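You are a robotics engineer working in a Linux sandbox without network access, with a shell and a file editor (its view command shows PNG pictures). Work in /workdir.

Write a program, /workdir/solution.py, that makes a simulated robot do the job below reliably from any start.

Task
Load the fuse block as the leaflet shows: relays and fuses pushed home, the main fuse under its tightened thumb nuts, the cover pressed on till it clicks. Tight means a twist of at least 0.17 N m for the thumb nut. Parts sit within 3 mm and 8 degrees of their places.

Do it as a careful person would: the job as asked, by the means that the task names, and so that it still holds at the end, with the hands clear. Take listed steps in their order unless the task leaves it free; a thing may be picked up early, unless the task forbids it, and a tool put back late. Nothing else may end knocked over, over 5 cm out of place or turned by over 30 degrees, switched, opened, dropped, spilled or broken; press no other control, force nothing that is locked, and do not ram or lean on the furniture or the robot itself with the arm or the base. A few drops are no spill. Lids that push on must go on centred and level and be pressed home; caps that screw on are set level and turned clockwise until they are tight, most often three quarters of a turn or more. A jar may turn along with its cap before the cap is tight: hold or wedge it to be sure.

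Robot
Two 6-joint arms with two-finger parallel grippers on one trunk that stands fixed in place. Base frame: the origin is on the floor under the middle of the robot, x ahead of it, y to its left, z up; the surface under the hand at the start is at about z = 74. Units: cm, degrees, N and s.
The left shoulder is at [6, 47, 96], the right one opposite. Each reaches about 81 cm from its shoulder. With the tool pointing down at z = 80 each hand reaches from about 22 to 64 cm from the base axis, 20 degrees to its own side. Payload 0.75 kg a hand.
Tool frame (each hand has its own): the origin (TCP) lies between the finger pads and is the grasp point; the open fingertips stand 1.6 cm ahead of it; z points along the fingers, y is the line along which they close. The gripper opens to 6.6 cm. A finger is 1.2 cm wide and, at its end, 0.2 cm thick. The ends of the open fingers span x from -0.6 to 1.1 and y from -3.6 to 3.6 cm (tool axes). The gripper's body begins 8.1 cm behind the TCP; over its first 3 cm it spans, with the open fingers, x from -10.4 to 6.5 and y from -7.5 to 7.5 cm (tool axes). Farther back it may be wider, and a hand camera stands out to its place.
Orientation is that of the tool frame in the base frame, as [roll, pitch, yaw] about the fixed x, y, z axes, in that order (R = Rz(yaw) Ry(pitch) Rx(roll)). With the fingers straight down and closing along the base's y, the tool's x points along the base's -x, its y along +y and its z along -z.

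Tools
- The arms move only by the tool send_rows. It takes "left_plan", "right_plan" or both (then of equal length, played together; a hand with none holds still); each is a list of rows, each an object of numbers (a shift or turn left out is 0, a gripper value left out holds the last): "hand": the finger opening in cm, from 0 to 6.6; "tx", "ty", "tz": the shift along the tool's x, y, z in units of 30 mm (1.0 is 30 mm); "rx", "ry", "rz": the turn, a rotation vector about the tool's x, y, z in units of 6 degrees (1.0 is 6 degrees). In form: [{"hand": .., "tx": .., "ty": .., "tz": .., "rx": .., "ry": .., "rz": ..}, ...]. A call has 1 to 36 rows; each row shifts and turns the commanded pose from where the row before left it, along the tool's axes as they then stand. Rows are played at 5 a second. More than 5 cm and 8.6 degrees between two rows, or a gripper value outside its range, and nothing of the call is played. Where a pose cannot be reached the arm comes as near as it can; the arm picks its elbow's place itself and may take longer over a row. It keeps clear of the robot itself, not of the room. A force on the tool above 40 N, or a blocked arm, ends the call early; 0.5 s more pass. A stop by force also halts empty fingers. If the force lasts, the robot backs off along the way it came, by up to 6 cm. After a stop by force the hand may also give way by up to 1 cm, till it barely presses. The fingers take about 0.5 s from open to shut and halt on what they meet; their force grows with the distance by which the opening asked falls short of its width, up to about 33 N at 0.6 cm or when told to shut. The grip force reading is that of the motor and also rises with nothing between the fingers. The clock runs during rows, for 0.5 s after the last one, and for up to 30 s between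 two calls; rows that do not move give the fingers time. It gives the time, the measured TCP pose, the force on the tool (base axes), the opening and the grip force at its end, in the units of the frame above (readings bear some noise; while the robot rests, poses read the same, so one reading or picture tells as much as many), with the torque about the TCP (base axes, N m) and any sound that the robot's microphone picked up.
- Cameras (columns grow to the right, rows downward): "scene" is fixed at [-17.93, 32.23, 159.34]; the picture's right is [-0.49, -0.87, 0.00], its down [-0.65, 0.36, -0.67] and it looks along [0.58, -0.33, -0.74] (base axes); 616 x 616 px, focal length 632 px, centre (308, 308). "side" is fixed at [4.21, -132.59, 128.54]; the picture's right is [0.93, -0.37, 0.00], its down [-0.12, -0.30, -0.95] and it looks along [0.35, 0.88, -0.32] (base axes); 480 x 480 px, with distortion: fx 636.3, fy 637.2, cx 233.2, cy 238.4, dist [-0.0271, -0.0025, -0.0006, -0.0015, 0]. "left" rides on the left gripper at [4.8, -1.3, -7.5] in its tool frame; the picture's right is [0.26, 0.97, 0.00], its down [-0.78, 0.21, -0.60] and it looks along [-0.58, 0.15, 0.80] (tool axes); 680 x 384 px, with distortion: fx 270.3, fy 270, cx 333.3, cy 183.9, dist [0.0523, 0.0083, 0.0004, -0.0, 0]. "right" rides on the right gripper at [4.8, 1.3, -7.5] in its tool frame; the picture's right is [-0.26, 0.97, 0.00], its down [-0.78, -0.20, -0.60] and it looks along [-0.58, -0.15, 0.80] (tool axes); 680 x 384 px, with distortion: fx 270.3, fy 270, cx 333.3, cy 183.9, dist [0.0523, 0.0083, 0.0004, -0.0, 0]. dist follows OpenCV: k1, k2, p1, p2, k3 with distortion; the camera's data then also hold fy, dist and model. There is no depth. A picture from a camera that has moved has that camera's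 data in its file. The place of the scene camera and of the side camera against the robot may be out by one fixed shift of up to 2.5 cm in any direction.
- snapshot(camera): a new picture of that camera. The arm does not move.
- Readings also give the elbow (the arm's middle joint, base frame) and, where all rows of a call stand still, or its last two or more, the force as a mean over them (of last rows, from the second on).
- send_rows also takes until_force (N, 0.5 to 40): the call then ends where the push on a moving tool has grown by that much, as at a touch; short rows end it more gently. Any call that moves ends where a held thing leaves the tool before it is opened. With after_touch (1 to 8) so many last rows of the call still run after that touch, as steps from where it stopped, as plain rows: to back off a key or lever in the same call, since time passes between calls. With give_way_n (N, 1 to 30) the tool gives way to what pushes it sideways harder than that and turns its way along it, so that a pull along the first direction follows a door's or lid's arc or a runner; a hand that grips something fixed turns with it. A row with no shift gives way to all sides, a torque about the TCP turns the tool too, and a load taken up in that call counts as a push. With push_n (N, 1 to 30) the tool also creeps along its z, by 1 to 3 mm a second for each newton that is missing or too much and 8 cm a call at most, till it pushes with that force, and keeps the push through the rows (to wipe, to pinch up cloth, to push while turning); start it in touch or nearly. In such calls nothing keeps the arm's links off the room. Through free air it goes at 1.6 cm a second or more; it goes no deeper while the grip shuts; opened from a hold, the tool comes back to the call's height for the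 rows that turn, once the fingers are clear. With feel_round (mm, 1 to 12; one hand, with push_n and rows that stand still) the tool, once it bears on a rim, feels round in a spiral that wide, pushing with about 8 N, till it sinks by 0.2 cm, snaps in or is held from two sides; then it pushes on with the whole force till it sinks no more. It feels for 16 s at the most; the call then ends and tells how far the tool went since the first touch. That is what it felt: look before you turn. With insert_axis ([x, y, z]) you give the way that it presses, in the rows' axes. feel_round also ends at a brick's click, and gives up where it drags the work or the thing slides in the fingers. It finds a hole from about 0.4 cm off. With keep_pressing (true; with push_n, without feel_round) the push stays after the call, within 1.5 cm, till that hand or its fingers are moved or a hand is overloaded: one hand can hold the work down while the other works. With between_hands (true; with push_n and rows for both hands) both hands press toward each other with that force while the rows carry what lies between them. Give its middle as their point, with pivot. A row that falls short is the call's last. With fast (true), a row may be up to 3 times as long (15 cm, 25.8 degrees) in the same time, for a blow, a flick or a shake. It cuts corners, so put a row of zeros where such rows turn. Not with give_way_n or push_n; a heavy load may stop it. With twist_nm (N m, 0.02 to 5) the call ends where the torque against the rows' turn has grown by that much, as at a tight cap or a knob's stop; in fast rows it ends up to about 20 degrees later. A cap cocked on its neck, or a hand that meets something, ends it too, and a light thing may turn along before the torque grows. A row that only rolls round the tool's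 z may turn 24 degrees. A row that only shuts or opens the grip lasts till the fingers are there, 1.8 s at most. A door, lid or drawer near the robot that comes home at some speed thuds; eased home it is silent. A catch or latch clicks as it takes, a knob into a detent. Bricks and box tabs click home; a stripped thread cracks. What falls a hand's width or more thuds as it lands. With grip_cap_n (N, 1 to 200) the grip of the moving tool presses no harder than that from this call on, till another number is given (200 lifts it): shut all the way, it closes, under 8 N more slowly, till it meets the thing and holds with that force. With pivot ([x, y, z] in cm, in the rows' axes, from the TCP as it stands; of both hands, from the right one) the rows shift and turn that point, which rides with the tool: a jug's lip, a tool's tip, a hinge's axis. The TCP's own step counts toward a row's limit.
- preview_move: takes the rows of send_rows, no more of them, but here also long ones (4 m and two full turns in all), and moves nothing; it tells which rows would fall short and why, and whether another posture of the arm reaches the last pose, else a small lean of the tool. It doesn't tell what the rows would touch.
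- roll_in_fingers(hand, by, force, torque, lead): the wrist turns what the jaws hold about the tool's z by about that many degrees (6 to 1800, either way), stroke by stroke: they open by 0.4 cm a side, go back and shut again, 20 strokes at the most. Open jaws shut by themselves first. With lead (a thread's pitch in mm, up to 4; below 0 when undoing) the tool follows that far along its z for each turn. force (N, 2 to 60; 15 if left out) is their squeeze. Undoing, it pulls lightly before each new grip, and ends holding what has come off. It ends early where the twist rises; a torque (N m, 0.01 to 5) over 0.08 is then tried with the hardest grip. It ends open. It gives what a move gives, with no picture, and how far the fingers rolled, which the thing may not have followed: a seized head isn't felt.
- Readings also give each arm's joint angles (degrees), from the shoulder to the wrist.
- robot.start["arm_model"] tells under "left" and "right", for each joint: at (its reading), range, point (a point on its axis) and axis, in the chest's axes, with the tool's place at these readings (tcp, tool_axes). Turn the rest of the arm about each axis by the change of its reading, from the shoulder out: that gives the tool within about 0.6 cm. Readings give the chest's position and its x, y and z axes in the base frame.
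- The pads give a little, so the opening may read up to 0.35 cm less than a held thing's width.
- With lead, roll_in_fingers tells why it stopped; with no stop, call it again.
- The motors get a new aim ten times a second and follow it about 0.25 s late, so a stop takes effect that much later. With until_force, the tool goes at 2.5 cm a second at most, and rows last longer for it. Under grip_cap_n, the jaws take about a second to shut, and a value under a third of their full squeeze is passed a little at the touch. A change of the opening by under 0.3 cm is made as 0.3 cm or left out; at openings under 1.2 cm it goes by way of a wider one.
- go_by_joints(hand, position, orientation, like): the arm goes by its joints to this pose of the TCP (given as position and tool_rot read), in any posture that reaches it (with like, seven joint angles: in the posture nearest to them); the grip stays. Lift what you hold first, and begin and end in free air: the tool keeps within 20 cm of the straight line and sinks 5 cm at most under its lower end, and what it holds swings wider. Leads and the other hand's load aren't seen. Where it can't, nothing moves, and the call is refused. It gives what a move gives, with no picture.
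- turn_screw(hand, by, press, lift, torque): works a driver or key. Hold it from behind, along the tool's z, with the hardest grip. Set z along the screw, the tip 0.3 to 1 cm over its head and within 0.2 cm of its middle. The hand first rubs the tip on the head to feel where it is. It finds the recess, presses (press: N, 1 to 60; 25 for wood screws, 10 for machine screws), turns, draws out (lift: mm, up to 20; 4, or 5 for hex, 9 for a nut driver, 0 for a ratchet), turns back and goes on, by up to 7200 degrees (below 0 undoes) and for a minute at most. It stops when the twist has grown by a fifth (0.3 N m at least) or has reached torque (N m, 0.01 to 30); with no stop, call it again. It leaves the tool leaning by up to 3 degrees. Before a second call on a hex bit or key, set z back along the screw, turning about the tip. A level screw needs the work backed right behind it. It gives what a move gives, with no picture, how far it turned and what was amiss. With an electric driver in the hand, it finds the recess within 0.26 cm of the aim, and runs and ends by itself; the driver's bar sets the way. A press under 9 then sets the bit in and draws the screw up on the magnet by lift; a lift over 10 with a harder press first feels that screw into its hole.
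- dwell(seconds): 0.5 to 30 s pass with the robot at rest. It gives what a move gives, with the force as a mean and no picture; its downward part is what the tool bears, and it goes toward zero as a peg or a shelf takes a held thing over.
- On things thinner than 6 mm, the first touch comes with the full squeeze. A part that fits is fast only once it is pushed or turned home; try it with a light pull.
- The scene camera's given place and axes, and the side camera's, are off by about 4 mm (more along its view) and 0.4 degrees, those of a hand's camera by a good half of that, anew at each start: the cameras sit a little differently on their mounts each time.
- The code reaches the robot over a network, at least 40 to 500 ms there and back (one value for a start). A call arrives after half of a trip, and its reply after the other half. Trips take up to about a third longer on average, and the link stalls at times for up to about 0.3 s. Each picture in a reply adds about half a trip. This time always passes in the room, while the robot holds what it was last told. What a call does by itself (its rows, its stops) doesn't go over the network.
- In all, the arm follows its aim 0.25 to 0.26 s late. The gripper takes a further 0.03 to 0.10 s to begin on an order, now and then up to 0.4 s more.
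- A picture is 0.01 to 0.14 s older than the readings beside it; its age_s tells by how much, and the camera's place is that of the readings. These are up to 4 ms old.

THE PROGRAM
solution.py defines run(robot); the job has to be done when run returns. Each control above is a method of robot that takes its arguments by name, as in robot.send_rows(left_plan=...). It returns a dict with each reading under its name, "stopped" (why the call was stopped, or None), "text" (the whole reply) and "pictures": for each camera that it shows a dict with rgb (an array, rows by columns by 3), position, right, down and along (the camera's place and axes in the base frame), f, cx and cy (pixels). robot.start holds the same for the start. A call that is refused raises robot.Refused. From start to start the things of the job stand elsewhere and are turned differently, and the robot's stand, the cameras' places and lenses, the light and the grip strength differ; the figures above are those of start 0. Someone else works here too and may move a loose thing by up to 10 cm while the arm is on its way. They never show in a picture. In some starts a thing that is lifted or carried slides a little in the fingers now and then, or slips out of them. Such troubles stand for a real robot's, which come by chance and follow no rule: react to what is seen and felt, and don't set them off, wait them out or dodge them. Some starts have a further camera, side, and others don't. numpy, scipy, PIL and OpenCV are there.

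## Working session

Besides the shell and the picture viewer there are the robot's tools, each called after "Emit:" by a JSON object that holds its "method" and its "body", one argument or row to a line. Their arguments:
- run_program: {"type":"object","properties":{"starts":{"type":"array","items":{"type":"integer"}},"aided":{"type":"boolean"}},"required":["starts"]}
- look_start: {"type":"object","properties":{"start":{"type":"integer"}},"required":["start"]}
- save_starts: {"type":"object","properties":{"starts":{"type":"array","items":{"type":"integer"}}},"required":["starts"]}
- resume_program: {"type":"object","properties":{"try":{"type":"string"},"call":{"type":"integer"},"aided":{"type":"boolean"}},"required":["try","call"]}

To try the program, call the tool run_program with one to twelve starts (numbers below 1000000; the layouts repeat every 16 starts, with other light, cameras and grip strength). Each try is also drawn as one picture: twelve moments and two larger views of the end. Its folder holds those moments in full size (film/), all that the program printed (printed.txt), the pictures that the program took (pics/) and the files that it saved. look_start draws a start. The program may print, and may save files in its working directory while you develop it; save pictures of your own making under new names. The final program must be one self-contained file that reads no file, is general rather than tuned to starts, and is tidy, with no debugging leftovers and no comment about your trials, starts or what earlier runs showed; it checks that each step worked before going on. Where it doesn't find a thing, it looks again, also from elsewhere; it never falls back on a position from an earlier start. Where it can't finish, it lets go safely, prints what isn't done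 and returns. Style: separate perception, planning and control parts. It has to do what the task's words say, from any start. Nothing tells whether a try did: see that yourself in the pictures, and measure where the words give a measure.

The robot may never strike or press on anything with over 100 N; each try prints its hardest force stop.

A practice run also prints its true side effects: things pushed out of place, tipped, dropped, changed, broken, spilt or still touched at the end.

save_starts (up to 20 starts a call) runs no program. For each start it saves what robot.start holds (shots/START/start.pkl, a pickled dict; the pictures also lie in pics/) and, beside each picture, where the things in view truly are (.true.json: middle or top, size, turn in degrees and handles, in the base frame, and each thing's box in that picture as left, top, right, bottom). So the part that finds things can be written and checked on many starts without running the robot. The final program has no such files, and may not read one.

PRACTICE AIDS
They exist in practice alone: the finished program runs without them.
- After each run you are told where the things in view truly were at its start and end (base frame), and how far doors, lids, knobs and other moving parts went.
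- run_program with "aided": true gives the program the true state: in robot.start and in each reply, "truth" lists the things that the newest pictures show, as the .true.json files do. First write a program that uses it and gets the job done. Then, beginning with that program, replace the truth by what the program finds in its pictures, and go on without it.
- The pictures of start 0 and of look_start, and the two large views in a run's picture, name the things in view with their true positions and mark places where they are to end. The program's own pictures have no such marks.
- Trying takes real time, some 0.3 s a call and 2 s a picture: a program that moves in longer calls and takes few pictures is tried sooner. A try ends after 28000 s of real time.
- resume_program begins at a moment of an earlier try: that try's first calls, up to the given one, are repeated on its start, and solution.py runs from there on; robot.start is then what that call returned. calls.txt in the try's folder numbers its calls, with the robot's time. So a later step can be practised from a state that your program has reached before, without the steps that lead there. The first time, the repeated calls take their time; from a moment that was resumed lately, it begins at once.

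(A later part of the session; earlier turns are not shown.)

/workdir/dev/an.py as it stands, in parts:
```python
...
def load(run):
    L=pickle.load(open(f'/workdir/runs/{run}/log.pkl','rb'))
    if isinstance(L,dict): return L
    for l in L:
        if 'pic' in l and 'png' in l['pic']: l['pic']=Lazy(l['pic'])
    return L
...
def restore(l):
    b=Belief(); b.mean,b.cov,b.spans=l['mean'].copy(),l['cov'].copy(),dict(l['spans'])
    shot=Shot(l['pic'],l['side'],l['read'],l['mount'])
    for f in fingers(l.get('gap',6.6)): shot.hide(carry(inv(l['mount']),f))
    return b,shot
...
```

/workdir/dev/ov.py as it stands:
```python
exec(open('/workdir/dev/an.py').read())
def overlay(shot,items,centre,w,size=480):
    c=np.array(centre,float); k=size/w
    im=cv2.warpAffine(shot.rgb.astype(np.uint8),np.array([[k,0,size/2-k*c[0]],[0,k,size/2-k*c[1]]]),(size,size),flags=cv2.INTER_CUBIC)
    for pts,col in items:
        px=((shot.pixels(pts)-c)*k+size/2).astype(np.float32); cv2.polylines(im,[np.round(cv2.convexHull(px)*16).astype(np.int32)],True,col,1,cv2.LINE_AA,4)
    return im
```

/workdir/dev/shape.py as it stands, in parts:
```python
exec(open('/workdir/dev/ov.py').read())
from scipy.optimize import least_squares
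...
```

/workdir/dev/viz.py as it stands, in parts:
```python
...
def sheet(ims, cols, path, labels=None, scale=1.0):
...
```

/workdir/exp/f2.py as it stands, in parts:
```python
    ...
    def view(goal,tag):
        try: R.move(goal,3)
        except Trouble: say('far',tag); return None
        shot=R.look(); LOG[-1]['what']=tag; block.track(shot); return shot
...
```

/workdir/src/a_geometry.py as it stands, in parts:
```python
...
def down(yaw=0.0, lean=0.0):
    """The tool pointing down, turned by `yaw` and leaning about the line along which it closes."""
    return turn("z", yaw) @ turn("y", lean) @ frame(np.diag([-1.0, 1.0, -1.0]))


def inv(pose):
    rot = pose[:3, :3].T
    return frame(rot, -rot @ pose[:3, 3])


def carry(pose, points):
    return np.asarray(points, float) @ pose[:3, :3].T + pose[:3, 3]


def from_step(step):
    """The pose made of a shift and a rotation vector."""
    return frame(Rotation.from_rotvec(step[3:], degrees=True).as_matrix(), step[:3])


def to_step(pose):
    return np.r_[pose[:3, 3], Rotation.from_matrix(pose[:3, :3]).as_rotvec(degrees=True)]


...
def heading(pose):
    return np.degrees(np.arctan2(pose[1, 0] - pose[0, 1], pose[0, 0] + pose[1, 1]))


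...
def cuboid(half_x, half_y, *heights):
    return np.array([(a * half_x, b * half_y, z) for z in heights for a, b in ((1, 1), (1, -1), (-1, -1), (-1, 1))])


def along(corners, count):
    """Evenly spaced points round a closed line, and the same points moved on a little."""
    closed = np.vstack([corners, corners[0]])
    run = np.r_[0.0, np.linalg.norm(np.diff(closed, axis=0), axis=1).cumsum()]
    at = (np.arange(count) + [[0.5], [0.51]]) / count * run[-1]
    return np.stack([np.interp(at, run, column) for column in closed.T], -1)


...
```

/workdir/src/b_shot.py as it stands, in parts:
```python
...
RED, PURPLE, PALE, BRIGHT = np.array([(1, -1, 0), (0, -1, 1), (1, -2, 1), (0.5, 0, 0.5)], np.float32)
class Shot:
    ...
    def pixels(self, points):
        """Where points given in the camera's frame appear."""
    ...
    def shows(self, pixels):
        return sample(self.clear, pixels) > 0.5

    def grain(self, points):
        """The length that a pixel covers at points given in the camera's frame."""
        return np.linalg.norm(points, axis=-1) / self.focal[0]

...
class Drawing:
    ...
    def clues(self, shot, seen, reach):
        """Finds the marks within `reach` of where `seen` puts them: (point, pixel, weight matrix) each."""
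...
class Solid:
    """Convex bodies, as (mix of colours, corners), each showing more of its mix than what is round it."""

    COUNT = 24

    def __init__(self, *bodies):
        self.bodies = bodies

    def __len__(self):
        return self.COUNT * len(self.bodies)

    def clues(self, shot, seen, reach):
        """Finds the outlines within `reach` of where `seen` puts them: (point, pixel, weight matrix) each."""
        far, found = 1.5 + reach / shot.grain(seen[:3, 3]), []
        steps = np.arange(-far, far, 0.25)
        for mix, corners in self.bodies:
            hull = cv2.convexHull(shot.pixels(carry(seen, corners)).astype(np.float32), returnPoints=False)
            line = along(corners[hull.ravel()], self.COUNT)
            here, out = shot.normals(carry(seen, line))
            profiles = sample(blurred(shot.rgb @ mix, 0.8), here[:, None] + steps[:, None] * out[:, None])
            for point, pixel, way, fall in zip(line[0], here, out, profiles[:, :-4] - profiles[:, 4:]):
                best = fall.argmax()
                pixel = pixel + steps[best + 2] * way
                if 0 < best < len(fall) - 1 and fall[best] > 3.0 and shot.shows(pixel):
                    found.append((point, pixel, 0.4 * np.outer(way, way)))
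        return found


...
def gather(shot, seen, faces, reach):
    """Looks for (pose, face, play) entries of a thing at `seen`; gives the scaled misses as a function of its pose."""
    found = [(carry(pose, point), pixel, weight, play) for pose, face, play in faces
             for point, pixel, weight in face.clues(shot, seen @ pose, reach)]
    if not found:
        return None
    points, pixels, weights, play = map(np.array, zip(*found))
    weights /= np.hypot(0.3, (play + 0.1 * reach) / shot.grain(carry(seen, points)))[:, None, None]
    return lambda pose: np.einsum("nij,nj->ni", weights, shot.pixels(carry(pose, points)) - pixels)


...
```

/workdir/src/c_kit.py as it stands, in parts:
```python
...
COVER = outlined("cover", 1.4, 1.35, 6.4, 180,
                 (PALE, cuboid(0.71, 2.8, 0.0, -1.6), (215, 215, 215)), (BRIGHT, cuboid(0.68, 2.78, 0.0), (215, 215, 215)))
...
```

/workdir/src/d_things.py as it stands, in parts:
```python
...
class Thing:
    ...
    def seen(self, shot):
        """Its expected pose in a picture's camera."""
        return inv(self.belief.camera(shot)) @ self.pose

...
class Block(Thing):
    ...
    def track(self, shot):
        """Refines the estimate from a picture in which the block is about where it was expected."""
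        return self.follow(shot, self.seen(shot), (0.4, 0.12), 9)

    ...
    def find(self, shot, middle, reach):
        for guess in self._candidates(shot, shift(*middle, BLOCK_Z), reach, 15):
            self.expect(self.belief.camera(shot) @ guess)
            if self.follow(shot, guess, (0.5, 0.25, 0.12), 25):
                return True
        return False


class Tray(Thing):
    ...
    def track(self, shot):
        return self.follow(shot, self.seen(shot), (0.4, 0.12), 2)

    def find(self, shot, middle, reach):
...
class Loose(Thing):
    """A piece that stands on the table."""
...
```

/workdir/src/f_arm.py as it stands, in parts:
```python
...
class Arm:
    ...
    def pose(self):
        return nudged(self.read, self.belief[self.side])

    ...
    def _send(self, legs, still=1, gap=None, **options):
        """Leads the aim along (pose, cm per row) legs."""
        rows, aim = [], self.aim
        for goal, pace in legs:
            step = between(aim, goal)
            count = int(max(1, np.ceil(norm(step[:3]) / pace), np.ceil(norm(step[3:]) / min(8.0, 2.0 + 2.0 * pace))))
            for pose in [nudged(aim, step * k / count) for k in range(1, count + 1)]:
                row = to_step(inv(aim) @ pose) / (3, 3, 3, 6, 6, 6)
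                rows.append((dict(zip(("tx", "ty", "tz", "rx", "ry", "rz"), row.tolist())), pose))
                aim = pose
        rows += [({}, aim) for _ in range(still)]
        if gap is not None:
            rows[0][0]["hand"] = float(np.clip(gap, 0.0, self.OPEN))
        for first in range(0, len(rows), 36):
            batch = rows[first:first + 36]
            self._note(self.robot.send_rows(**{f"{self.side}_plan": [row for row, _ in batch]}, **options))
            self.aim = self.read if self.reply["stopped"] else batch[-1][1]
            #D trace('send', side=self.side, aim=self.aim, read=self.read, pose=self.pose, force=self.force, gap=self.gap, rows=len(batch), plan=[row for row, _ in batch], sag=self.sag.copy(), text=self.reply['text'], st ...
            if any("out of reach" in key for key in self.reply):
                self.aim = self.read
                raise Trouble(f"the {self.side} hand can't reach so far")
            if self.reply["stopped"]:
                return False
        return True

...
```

View /tmp/a.png

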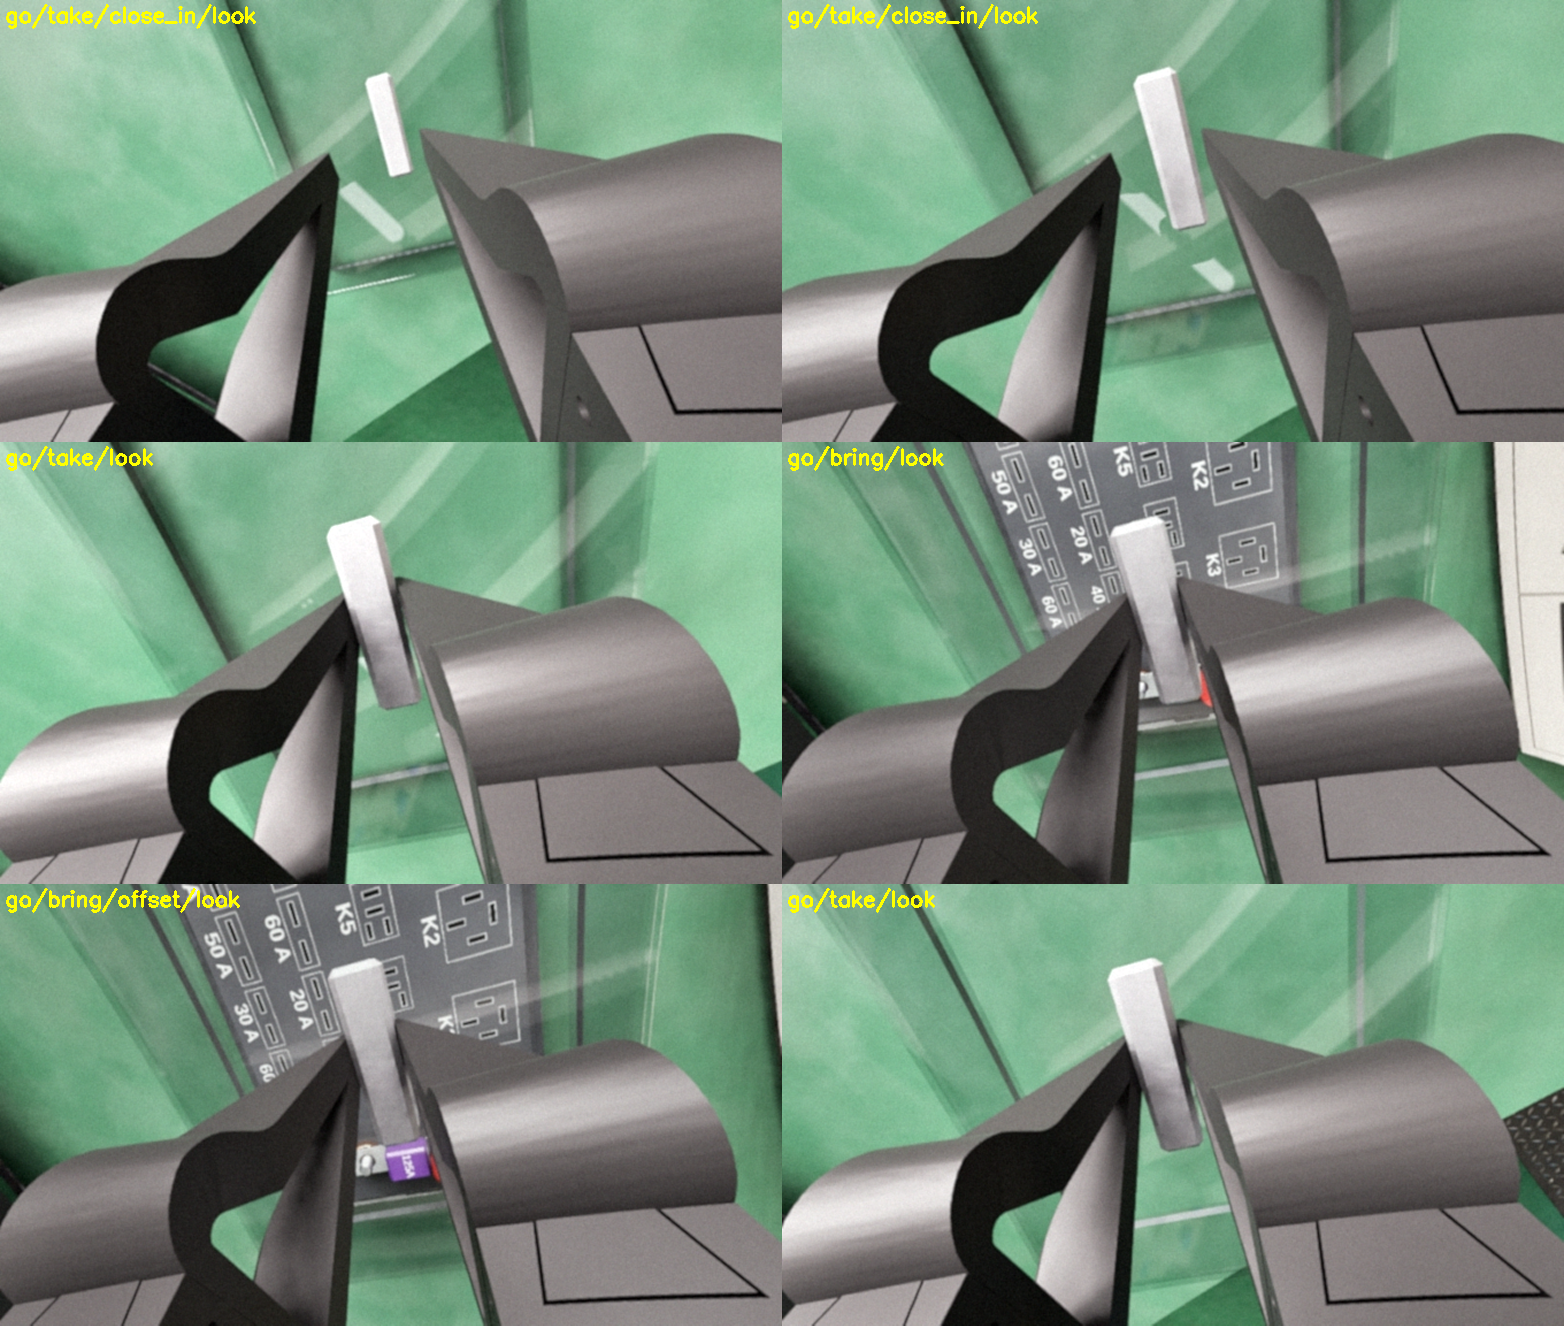

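```bash
cd /workdir && python3 - <<'EOF'
exec(open('/workdir/dev/an.py').read())
for r in sorted(os.listdir('runs')):
    if not os.path.exists(f'runs/{r}/log.pkl') or int(r[:3])<7: continue
    try: L=load(r); S=[l for l in L if l['tag']=='send' and 'sag' in l]
    except Exception as e: continue
    for i,l in enumerate(S):
        if l.get('stopped') and 'limit' in l['stopped']:
            nxt=[m for m in S[i+1:] if m['side']==l['side']]
            print(r,l['where'][-3:-1],'F',np.round(l['force']),'sag',l['sag'][:3],'->',[nxt[k]['sag'][:3] for k in (10,20) if k<len(nxt)],l['stopped'][-110:])
EOF
```

```text
011_start10 ['plug', 'move'] F [14.00 -8.00  3.00] sag [ 0.05  0.51 -1.78] -> [array([-0.07, -0.20,  0.12]), array([-0.06, -0.02, -0.17])] ol passed its limit at 40 N (the readings are from after the stop); the commanded pose is now the measured one
011_start10 ['plug', 'move'] F [-3.00  2.00 -1.00] sag [-0.19  0.10 -0.70] -> [array([ 0.13, -0.27,  0.03]), array([ 0.17, -0.23, -0.43])] ol passed its limit at 40 N (the readings are from after the stop); the commanded pose is now the measured one
011_start3 ['plug', 'move'] F [-2.00  1.00  1.00] sag [ 0.18 -1.27 -0.65] -> [array([-0.19, -0.14, -0.35]), array([-0.13,  0.16, -0.74])] ol passed its limit at 40 N (the readings are from after the stop); the commanded pose is now the measured one
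022_start0 ['settle', 'move'] F [ 8.00  8.00  5.00] sag [-0.17 -1.21 -0.27] -> [array([-0.17, -1.21, -0.27]), array([-0.17, -1.21, -0.27])] ol passed its limit at 50 N (the readings are from after the stop); the commanded pose is now the measured one
022_start0 ['settle', 'move'] F [ 7.00  6.00  4.00] sag [-0.17 -1.21 -0.27] -> [array([-0.17, -1.21, -0.27]), array([-0.17, -1.21, -0.27])] ol passed its limit at 40 N (the readings are from after the stop); the commanded pose is now the measured one
022_start0 ['settle', 'move'] F [ 6.00  7.00  5.00] sag [-0.17 -1.21 -0.27] -> [array([-0.17, -1.21, -0.27]), array([-0.17, -1.21, -0.27])] ol passed its limit at 40 N (the readings are from after the stop); the commanded pose is now the measured one
022_start0 ['settle', 'move'] F [ 7.00  8.00  5.00] sag [-0.17 -1.21 -0.27] -> [array([-0.17, -1.21, -0.27]), array([-0.17, -1.21, -0.27])] ol passed its limit at 40 N (the readings are from after the stop); the commanded pose is now the measured one
022_start0 ['settle', 'move'] F [ 7.00  8.00  4.00] sag [-0.17 -1.21 -0.27] -> [array([-0.17, -1.21, -0.27]), array([-0.17, -1.21, -0.27])] ol passed its limit at 40 N (the readings are from after the stop); the commanded pose is now the measured one
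022_start0 ['settle', 'move'] F [ 7.00  7.00  5.00] sag [-0.17 -1.21 -0.27] -> [array([-0.17, -1.21, -0.27]), array([-0.17, -1.21, -0.27])] ol passed its limit at 40 N (the readings are from after the stop); the commanded pose is now the measured one
022_start0 ['settle', 'move'] F [ 3.00  3.00  4.00] sag [-0.17 -1.21 -0.27] -> [array([-0.17, -1.21, -0.27]), array([-0.17, -1.21, -0.27])] ol passed its limit at 40 N (the readings are from after the stop); the commanded pose is now the measured one
022_start0 ['settle', 'move'] F [ 7.00  8.00  5.00] sag [-0.17 -1.21 -0.27] -> [array([-0.17, -1.21, -0.27])] ol passed its limit at 40 N (the readings are from after the stop); the commanded pose is now the measured one
022_start0 ['settle', 'move'] F [ 7.00  7.00  6.00] sag [-0.17 -1.21 -0.27] -> [array([-0.17, -1.21, -0.27])] ol passed its limit at 40 N (the readings are from after the stop); the commanded pose is now the measured one
022_start0 ['settle', 'move'] F [ 8.00  8.00  5.00] sag [-0.17 -1.21 -0.27] -> [array([-0.17, -1.21, -0.27])] ol passed its limit at 40 N (the readings are from after the stop); the commanded pose is now the measured one
022_start0 ['settle', 'move'] F [ 7.00  8.00  6.00] sag [-0.17 -1.21 -0.27] -> [array([-0.17, -1.21, -0.27])] ol passed its limit at 40 N (the readings are from after the stop); the commanded pose is now the measured one
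022_start0 ['settle', 'move'] F [ 8.00  7.00  6.00] sag [-0.17 -1.21 -0.27] -> [array([-0.17, -1.21, -0.27])] ol passed its limit at 40 N (the readings are from after the stop); the commanded pose is now the measured one
022_start0 ['settle', 'move'] F [ 2.00  3.00  4.00] sag [-0.17 -1.21 -0.27] -> [array([-0.17, -1.21, -0.27])] ol passed its limit at 43 N (the readings are from after the stop); the commanded pose is now the measured one
022_start0 ['settle', 'move'] F [ 7.00  6.00  5.00] sag [-0.17 -1.21 -0.27] -> [] ol passed its limit at 40 N (the readings are from after the stop); the commanded pose is now the measured one
022_start0 ['settle', 'move'] F [ 8.00  6.00  6.00] sag [-0.17 -1.21 -0.27] -> [] ol passed its limit at 43 N (the readings are from after the stop); the commanded pose is now the measured one
022_start0 ['settle', 'move'] F [ 7.00  8.00  5.00] sag [-0.17 -1.21 -0.27] -> [] ol passed its limit at 40 N (the readings are from after the stop); the commanded pose is now the measured one
022_start0 ['settle', 'move'] F [ 7.00  8.00  4.00] sag [-0.17 -1.21 -0.27] -> [] ol passed its limit at 40 N (the readings are from after the stop); the commanded pose is now the measured one
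022_start0 ['settle', 'move'] F [ 7.00  7.00  6.00] sag [-0.17 -1.21 -0.27] -> [] ol passed its limit at 40 N (the readings are from after the stop); the commanded pose is now the measured one
022_start0 ['settle', 'move'] F [ 7.00  7.00  6.00] sag [-0.17 -1.21 -0.27] -> [] ol passed its limit at 40 N (the readings are from after the stop); the commanded pose is now the measured one
022_start0 ['settle', 'move'] F [ 7.00  6.00  4.00] sag [-0.17 -1.21 -0.27] -> [] ol passed its limit at 40 N (the readings are from after the stop); the commanded pose is now the measured one
024_start0 ['settle', 'move'] F [ 10.00   7.00   1.00] sag [-0.81 -0.96 -0.27] -> [array([-0.12, -0.56,  0.48]), array([ 0.04, -0.71,  0.11])] ol passed its limit at 40 N (the readings are from after the stop); the commanded pose is now the measured one
```

```bash
cd /workdir && python3 - <<'EOF'
exec(open('/workdir/dev/an.py').read())
L=[l for l in load('024_start0') if l['tag']=='look']
cov=[l for l in L if l['where'][-2]=='seek'][1]
ims=[cov['pic']['rgb'][:,60:620],L[-3]['pic']['rgb'][:,60:620],L[-1]['pic']['rgb'][:,60:620]]
ims=[cv2.resize(i,None,fx=2.2,fy=2.2,interpolation=cv2.INTER_CUBIC)[:(845 if k==0 else 700)] for k,i in enumerate(ims)]
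cv2.imwrite('/tmp/a.png',np.vstack(ims[:2])[...,::-1]); cv2.imwrite('/tmp/b.png',ims[2][...,::-1])
EOF
```

```text
(no output)
```

View /tmp/a.png

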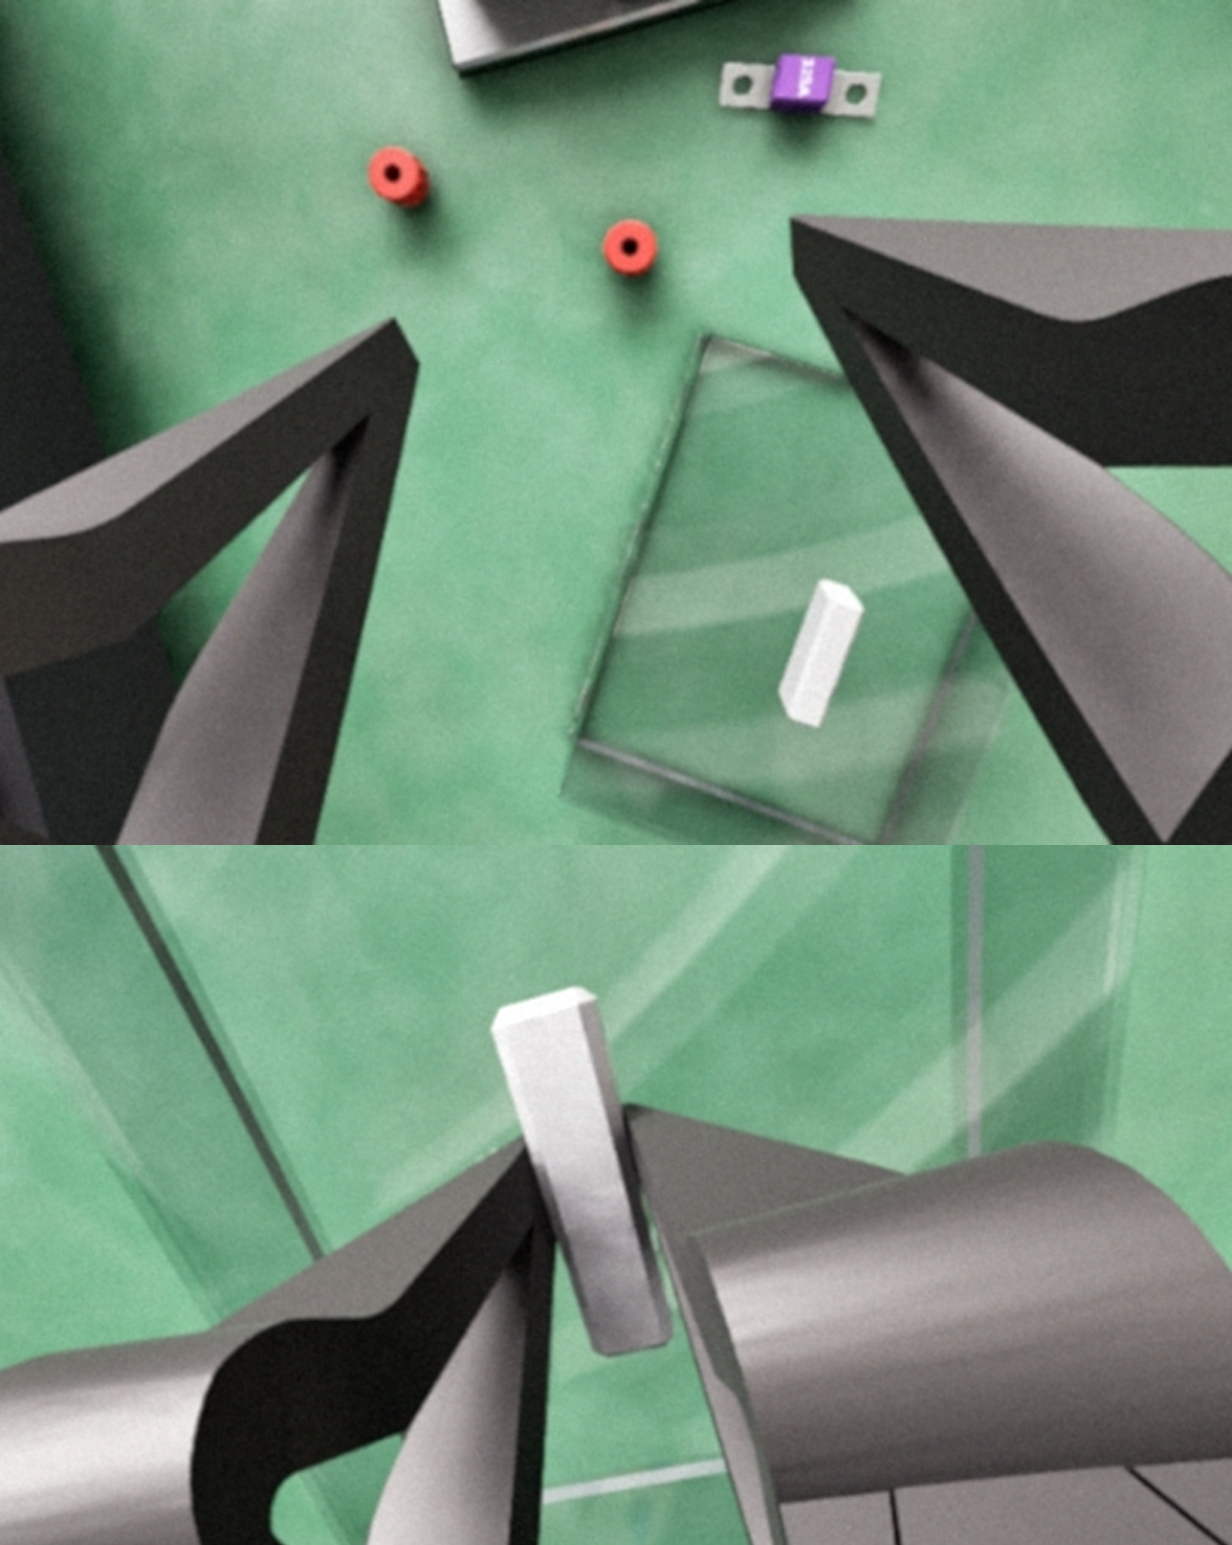

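```bash
cd /workdir && python3 - <<'EOF'
def sub(f,a,b):
    s=open(f).read(); assert s.count(a)==1,(f,a,s.count(a)); open(f,'w').write(s.replace(a,b))
sub('src/b_shot.py','''    COUNT = 24

    def __init__(self, *bodies):
        self.bodies = bodies

    def __len__(self):
        return self.COUNT * len(self.bodies)

''','''    COUNT, LEAST = 24, 3.0

    def __init__(self, *bodies):
        self.bodies = bodies

    def __len__(self):
        return 24 * len(self.bodies)

    @staticmethod
    def response(profiles):
        return profiles[:, :-4] - profiles[:, 4:]

''')
sub('src/b_shot.py','''profiles[:, :-4] - profiles[:, 4:]):
                best = fall.argmax()
                pixel = pixel + steps[best + 2] * way
                if 0 < best < len(fall) - 1 and fall[best] > 3.0 and shot.shows(pixel):
                    found.append((point, pixel, 0.4 * np.outer(way, way)))
        return found
''','''self.response(profiles)):
                best = fall.argmax()
                pixel = pixel + steps[best + 2] * way
                if 0 < best < len(fall) - 1 and fall[best] > self.LEAST and shot.shows(pixel):
                    found.append((point, pixel, 0.4 * np.outer(way, way)))
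        return found


class Hoop(Solid):
    """A thin strip round a convex outline, of which only a part is in view."""

    COUNT, LEAST = 120, 8.0

    @staticmethod
    def response(profiles):
        wide = np.pad(profiles, ((0, 0), (20, 20)), "edge")
        smooth = cv2.GaussianBlur(wide, (0, 1), 5.0)
        middle, before, after = smooth[:, 22:-22], wide[:, 2:-42], wide[:, 42:-2]
        return np.where(middle > np.maximum(before, after), 2 * middle - before - after, 0.0)
''')
sub('src/b_shot.py','far, found = 1.5 + reach / shot.grain(seen[:3, 3]), []','far, found = self.MARGIN + reach / shot.grain(seen[:3, 3]), []')
sub('src/b_shot.py','COUNT, LEAST = 24, 3.0','COUNT, MARGIN, LEAST = 24, 1.5, 3.0')
sub('src/b_shot.py','COUNT, LEAST = 120, 8.0','COUNT, MARGIN, LEAST = 120, 5.0, 15.0')
sub('src/f_arm.py','''            self.aim = self.read if self.reply["stopped"] else batch[-1][1]
''','''            self.aim = batch[-1][1]
            if self.reply["stopped"]:
                self.aim, self.sag = self.read, np.zeros(6)
''')
EOF
cat > /tmp/m.py <<'EOF'
exec(open('/workdir/dev/ov.py').read())
from scipy.optimize import least_squares
L=[l for l in load('024_start0') if l['tag']=='look']
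S=[[l for l in L if l['where'][-2]=='seek'][1]]+L[-8:-2]
shots=[restore(l) for l in S]
poses=[]
for k,(b,shot) in enumerate(shots):
    c=Loose(b,COVER)
    if k==0: c.find(shot,(44,-27),22)
    elif k==1: c.find(shot,c.pose[:2,3],3)
    elif k<6: c.track(shot)
    poses.append(c.seen(shot) if k<6 else poses[-1])
dims=np.array([8.3,11.3,-6.3]); H=COVER.passes[0][0]
for reach in (1.0,0.6,0.3,0.15,0.1):
    hoop=Hoop((PALE,cuboid(dims[0],dims[1],dims[2]))); C=[]
    for (b,shot),p in zip(shots,poses): C.append((hoop.clues(shot,p,reach),H.clues(shot,p,min(reach,0.2))))
    def res(x):
        r=[]
        for k,((b,shot),p,(a,h)) in enumerate(zip(shots,poses,C)):
            P=p@from_step(x[3+6*k:9+6*k])
            for cl,sc in ((a,x[:3]/dims),(h,1)):
                if cl:
                    pt,px,w=map(np.array,zip(*cl)); r.append(np.einsum('nij,nj->ni',w,shot.pixels(carry(P,pt*sc))-px).ravel())
            r.append(x[3+6*k:9+6*k]*0.05)
        return np.concatenate(r)
    s=least_squares(res,np.r_[dims,np.zeros(6*len(shots))],loss='cauchy',f_scale=max(0.25,reach)); dims=s.x[:3]
    poses=[p@from_step(s.x[3+6*k:9+6*k]) for k,p in enumerate(poses)]
    print(reach,dims,[len(a) for a,h in C],np.median(np.abs(s.fun)))
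ims=[]
for (b,shot),p,(a,h) in zip(shots,poses,C):
    im=cv2.resize(shot.rgb.astype(np.uint8),None,fx=2,fy=2)
    for q in shot.pixels(carry(p,along(cuboid(dims[0],dims[1],dims[2]),120)[0])): cv2.circle(im,tuple(np.round(q*2+.5).astype(int).tolist()),1,(255,255,0),-1)
    for pt,q,w in a+h: cv2.circle(im,tuple(np.round(q*2+.5).astype(int).tolist()),2,(255,0,255),-1)
    ims.append(im); print(to_step(inv(down(-90,15))@inv(shot.mount@p)))
sheet([ims[k] for k in (0,1,4,6)],2,'/tmp/a.png',None,0.62)
EOF
python3 /tmp/m.py
```

```text
1.0 [ 8.18 11.23 -5.65] [87, 47, 41, 39, 38, 32, 32] 0.1016441028162483
0.6 [ 8.20 11.34 -5.74] [86, 47, 41, 39, 35, 33, 31] 0.0769649656785139
0.3 [ 8.14 11.26 -5.65] [86, 47, 41, 39, 34, 31, 32] 0.072285196477662
0.15 [ 8.12 11.22 -5.62] [87, 47, 41, 39, 34, 32, 32] 0.06636681414823169
0.1 [ 8.08 11.20 -5.58] [86, 47, 41, 39, 34, 32, 31] 0.05463259121273836
[ 13.77 -11.36 -12.39   9.77  15.31 -28.53]
[ 2.03 -0.31 -9.11 -2.03 -1.34  0.08]
[ 1.40 -0.83 -4.33 -2.96 -3.79 -1.36]
[ 0.32 -0.50 -2.33 -3.12 -3.13 -1.08]
[-0.20 -0.26 -0.22 -3.14 -3.24 -1.16]
[-0.20 -0.03 -0.18 -2.98 -3.01 -1.27]
[-0.20  0.02 -0.19 -1.19 -2.93 -0.72]
```

View /tmp/a.png

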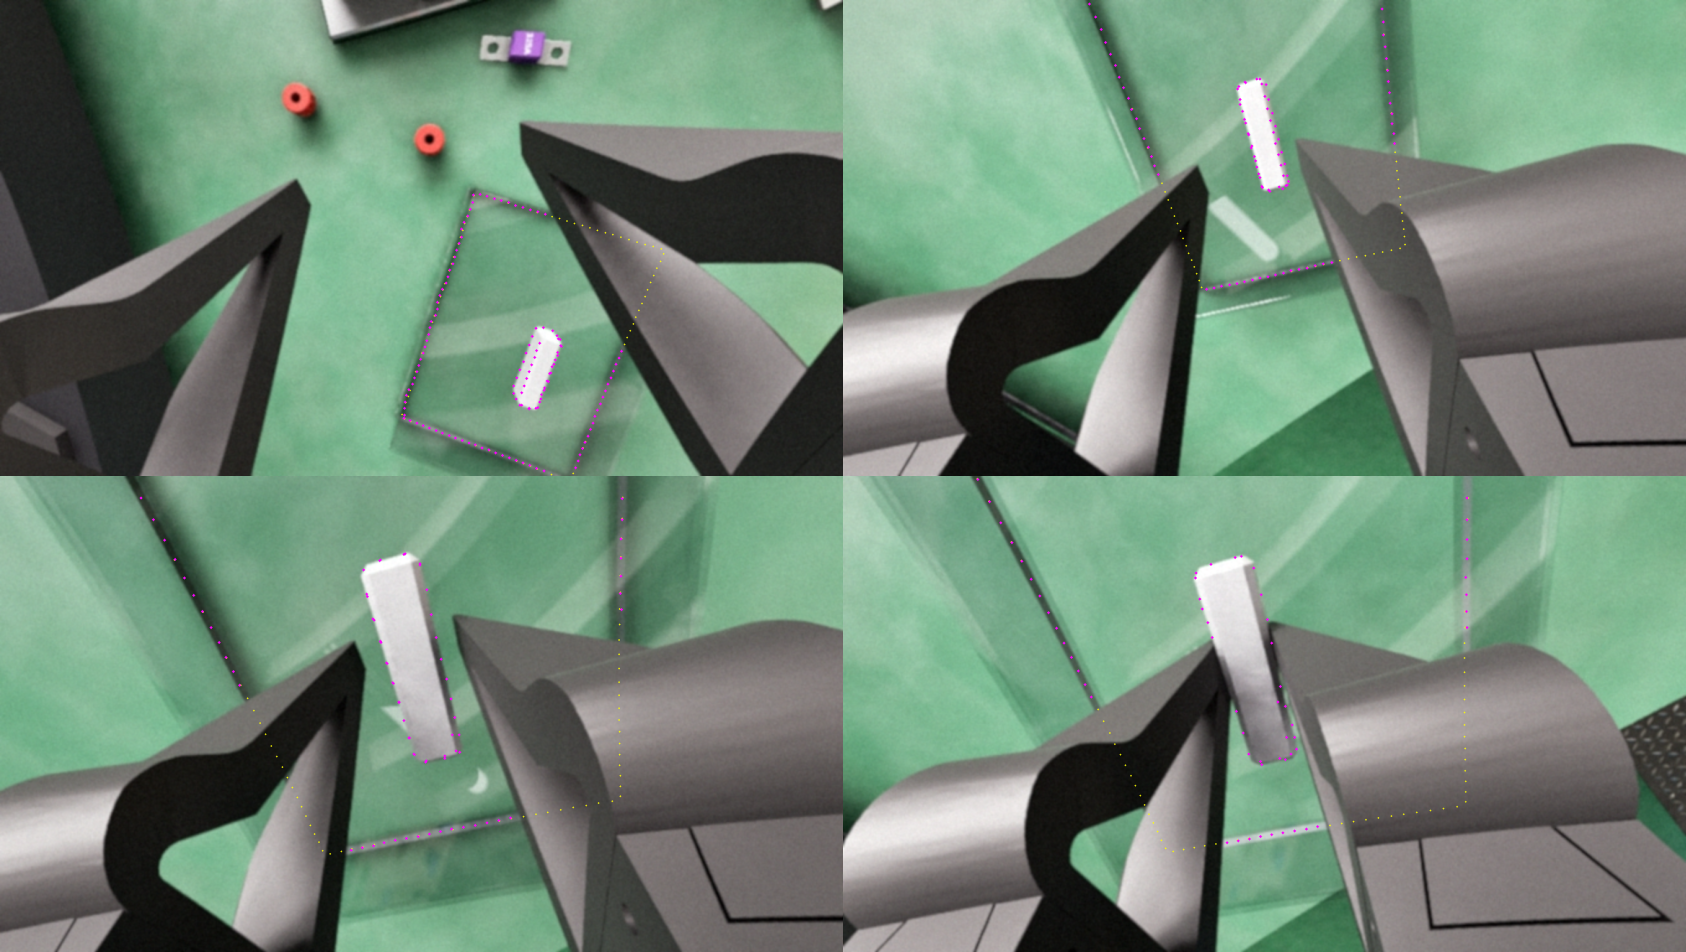

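```bash
cd /workdir && cat >> /tmp/m.py <<'EOF'
for l,(b,shot),p in zip(S,shots,poses):
    cam=shot.read@shot.mount; n=(cam@p)[:3,2]   # the cover's up as the readings have it
    print('implied tilt error',np.degrees([n[1],-n[0]]),'belief',b['right'][3:],'sd',np.sqrt(np.diag(b.cov))[b.spans['right']][3:],'read',shot.read[:3,3],'z of handle by reading',(cam@p)[2,3])
print()
prev=None
for l in L:
    e=l['mean'][l['spans']['right']]
    if l['side']=='right' and l['where'][-3]!='tighten': print('/'.join(l['where'][1:-1])[-32:].ljust(32),l['read'][:3,3],round(heading(l['read']@inv(down()))),e)
EOF
python3 /tmp/m.py | tail -60
```

```text
[ 0.32 -0.50 -2.33 -3.12 -3.13 -1.08]
[-0.20 -0.26 -0.22 -3.14 -3.24 -1.16]
[-0.20 -0.03 -0.18 -2.98 -3.01 -1.27]
[-0.20  0.02 -0.19 -1.19 -2.93 -0.72]
implied tilt error [ 0.53 -2.66] belief [-2.25 -0.83 -0.46] sd [ 1.70  1.49  2.56] read [ 43.90 -32.11  95.39] z of handle by reading 79.7835576409143
implied tilt error [-0.36 -1.49] belief [ 4.78 -0.60  1.56] sd [ 1.54  1.05  1.83] read [ 48.30 -46.34  89.86] z of handle by reading 80.5273115272459
implied tilt error [-0.79 -1.53] belief [ 3.43 -0.18  0.20] sd [ 0.85  0.59  1.74] read [ 48.29 -45.50  85.01] z of handle by reading 80.44141734899073
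implied tilt error [-1.01 -1.62] belief [ 3.22 -0.21  0.82] sd [ 0.70  0.46  1.65] read [ 48.34 -46.12  82.71] z of handle by reading 80.3573260449693
implied tilt error [-1.21 -1.55] belief [ 2.85 -0.62  0.32] sd [ 0.58  0.36  1.64] read [ 48.59 -46.13  80.48] z of handle by reading 80.31461844282605
implied tilt error [-1.13 -1.46] belief [ 3.66 -0.77  0.30] sd [ 0.55  0.33  1.62] read [ 48.59 -46.13  80.45] z of handle by reading 80.32694819596796
implied tilt error [-0.15 -0.20] belief [ 3.66 -0.77  0.30] sd [ 0.59  0.41  1.63] read [ 48.35 -46.19  86.89] z of handle by reading 86.75988495262476

get_ready                        [31.08 -1.87 85.00] 0 [ 0.00  0.00  0.00  0.00  0.00  0.00]
seek                             [ 43.90 -32.11  95.39] -90 [ 0.00  0.00  0.00  0.00  0.00  0.00]
place_main_fuse/take/seek        [ 43.87 -32.24  96.60] -90 [-0.06  0.39 -0.59 -2.25 -0.83 -0.46]
place_main_fuse/take/close_in    [ 51.97 -21.73  84.20] -20 [-0.52 -0.41  0.41  1.18 -2.33 -0.12]
place_main_fuse/take/close_in    [ 53.32 -22.61  80.26] -21 [-0.48 -0.54  0.36  3.09 -1.17  0.25]
place_main_fuse/take/close_in    [ 53.78 -22.64  77.85] -22 [-0.54 -0.56  0.25  3.63 -1.18  0.46]
place_main_fuse/take/close_in    [ 54.15 -22.68  75.71] -22 [-0.57 -0.47  0.27  3.90 -1.41 -0.44]
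place_main_fuse/take             [ 54.24 -22.67  75.69] -22 [-0.60 -0.42  0.25  3.82 -1.26 -0.85]
place_main_fuse/take             [ 54.20 -22.69  82.21] -22 [-0.61 -0.44  0.24  3.81 -1.14 -0.52]
place_main_fuse/enter/bring      [ 46.81 -10.89  86.26] -2 [-0.61 -0.44  0.24  3.81 -1.14 -0.52]
ace_main_fuse/enter/bring/offset [ 48.44 -12.05  84.02] -2 [-0.78  0.01  0.05  2.25 -1.04 -0.34]
e_main_fuse/enter/line_up/offset [ 48.42 -11.93  83.05] -2 [-0.64 -0.08  0.03  2.24 -0.98  0.87]
e_main_fuse/enter/line_up/offset [ 48.33 -11.90  82.30] -2 [-0.67 -0.09  0.02  2.15 -0.95  0.77]
place_main_fuse/enter/offset     [ 48.27 -11.96  81.16] -2 [-0.62 -0.06  0.08  2.10 -0.92  0.84]
place_main_fuse/offset           [ 48.30 -11.95  80.89] -2 [-0.63 -0.07  0.09  2.10 -0.93  0.85]
place_main_fuse/inspect          [ 48.20 -12.10  85.55] -2 [-0.66 -0.07  0.08  2.13 -0.98  0.85]
start_nut/seek                   [ 44.83 -32.10  96.62] -90 [-0.63 -0.08  0.13  2.17 -0.93  0.88]
start_nut/take/close_in          [ 43.13 -28.21  85.75] 73 [-0.56 -0.19  0.50  2.61 -0.47  0.98]
start_nut/take/close_in          [ 44.51 -28.55  81.00] 73 [-0.64 -0.21  0.64  2.21 -0.90  1.22]
start_nut/take/close_in          [ 44.66 -28.02  78.69] 72 [-0.58 -0.24  0.37  2.72 -0.72  1.13]
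start_nut/take/close_in          [ 44.89 -27.91  76.49] 73 [-0.62 -0.20  0.28  2.64 -0.72  0.53]
start_nut/take                   [ 44.93 -27.88  76.47] 74 [-0.65 -0.20  0.19  2.48 -0.68  0.45]
start_nut/take                   [ 45.10 -27.90  83.35] 74 [-0.66 -0.20  0.19  2.46 -0.79  0.29]
start_nut/bring                  [ 49.94 -12.19  86.35] 59 [-0.66 -0.20  0.19  2.46 -0.79  0.29]
start_nut/bring/offset           [ 50.71 -11.75  83.99] 58 [-0.70 -0.23  0.05  2.65 -1.17  0.75]
start_nut/line_up/offset         [ 50.64 -11.74  83.39] 58 [-0.66 -0.23  0.06  2.70 -1.19  0.85]
start_nut/line_up/offset         [ 50.53 -11.75  82.61] 58 [-0.65 -0.22  0.08  2.69 -1.23  0.88]
start_nut/offset                 [ 50.51 -11.74  82.51] 58 [-0.67 -0.22  0.02  2.66 -1.19  0.83]
start_nut/seek                   [ 44.34 -32.01  96.59] -92 [-0.50 -0.10  0.08  2.44 -1.42  2.07]
start_nut/take/close_in          [ 32.47 -22.26  85.59] 58 [-0.35 -0.26  0.33  3.00 -1.43  2.33]
start_nut/take/close_in          [ 34.78 -22.80  81.13] 58 [-0.50 -0.34  0.48  3.33 -2.14  1.82]
start_nut/take/close_in          [ 34.78 -22.48  78.81] 59 [-0.28 -0.33  0.37  2.92 -0.64  1.79]
start_nut/take/close_in          [ 34.71 -22.51  76.32] 59 [-0.29 -0.31  0.28  2.76 -0.69  1.75]
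start_nut/take                   [ 34.75 -22.54  76.30] 59 [-0.32 -0.27  0.27  2.70 -0.68  1.90]
start_nut/take                   [ 34.87 -22.38  83.17] 60 [-0.33 -0.27  0.27  2.68 -0.61  1.87]
start_nut/bring                  [ 44.92 -12.64  86.39] 58 [-0.33 -0.27  0.27  2.68 -0.61  1.87]
start_nut/bring/offset           [ 45.39 -12.04  83.60] 57 [-0.40 -0.09  0.07  2.42 -0.81  2.19]
start_nut/line_up/offset         [ 45.35 -12.01  82.75] 58 [-0.36 -0.12  0.10  2.44 -0.90  2.14]
start_nut/line_up/offset         [ 45.21 -12.05  82.42] 58 [-0.41 -0.11  0.07  2.40 -0.89  2.14]
start_nut/offset                 [ 45.37 -11.86  82.60] 58 [-0.41 -0.13  0.10  2.42 -0.94  2.01]
take/close_in                    [ 48.30 -46.34  89.86] -121 [-0.41 -0.14  0.06  2.41 -1.00  1.92]
take/close_in                    [ 48.29 -45.50  85.01] -120 [-0.35 -0.27  0.57  4.78 -0.60  1.56]
take/close_in                    [ 48.34 -46.12  82.71] -120 [-0.60  0.07  0.17  3.43 -0.18  0.20]
take/close_in                    [ 48.59 -46.13  80.48] -120 [-0.67  0.16  0.21  3.22 -0.21  0.82]
take                             [ 48.59 -46.13  80.45] -120 [-0.69  0.23  0.20  2.85 -0.62  0.32]
take                             [ 48.35 -46.19  86.89] -120 [-0.66  0.29  0.23  3.66 -0.77  0.30]
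bring                            [48.94 -4.97 88.93] -91 [-0.66  0.29  0.23  3.66 -0.77  0.30]
bring/offset                     [48.56 -4.36 86.67] -92 [-0.42 -0.27  0.28  2.14 -1.64  1.77]
```

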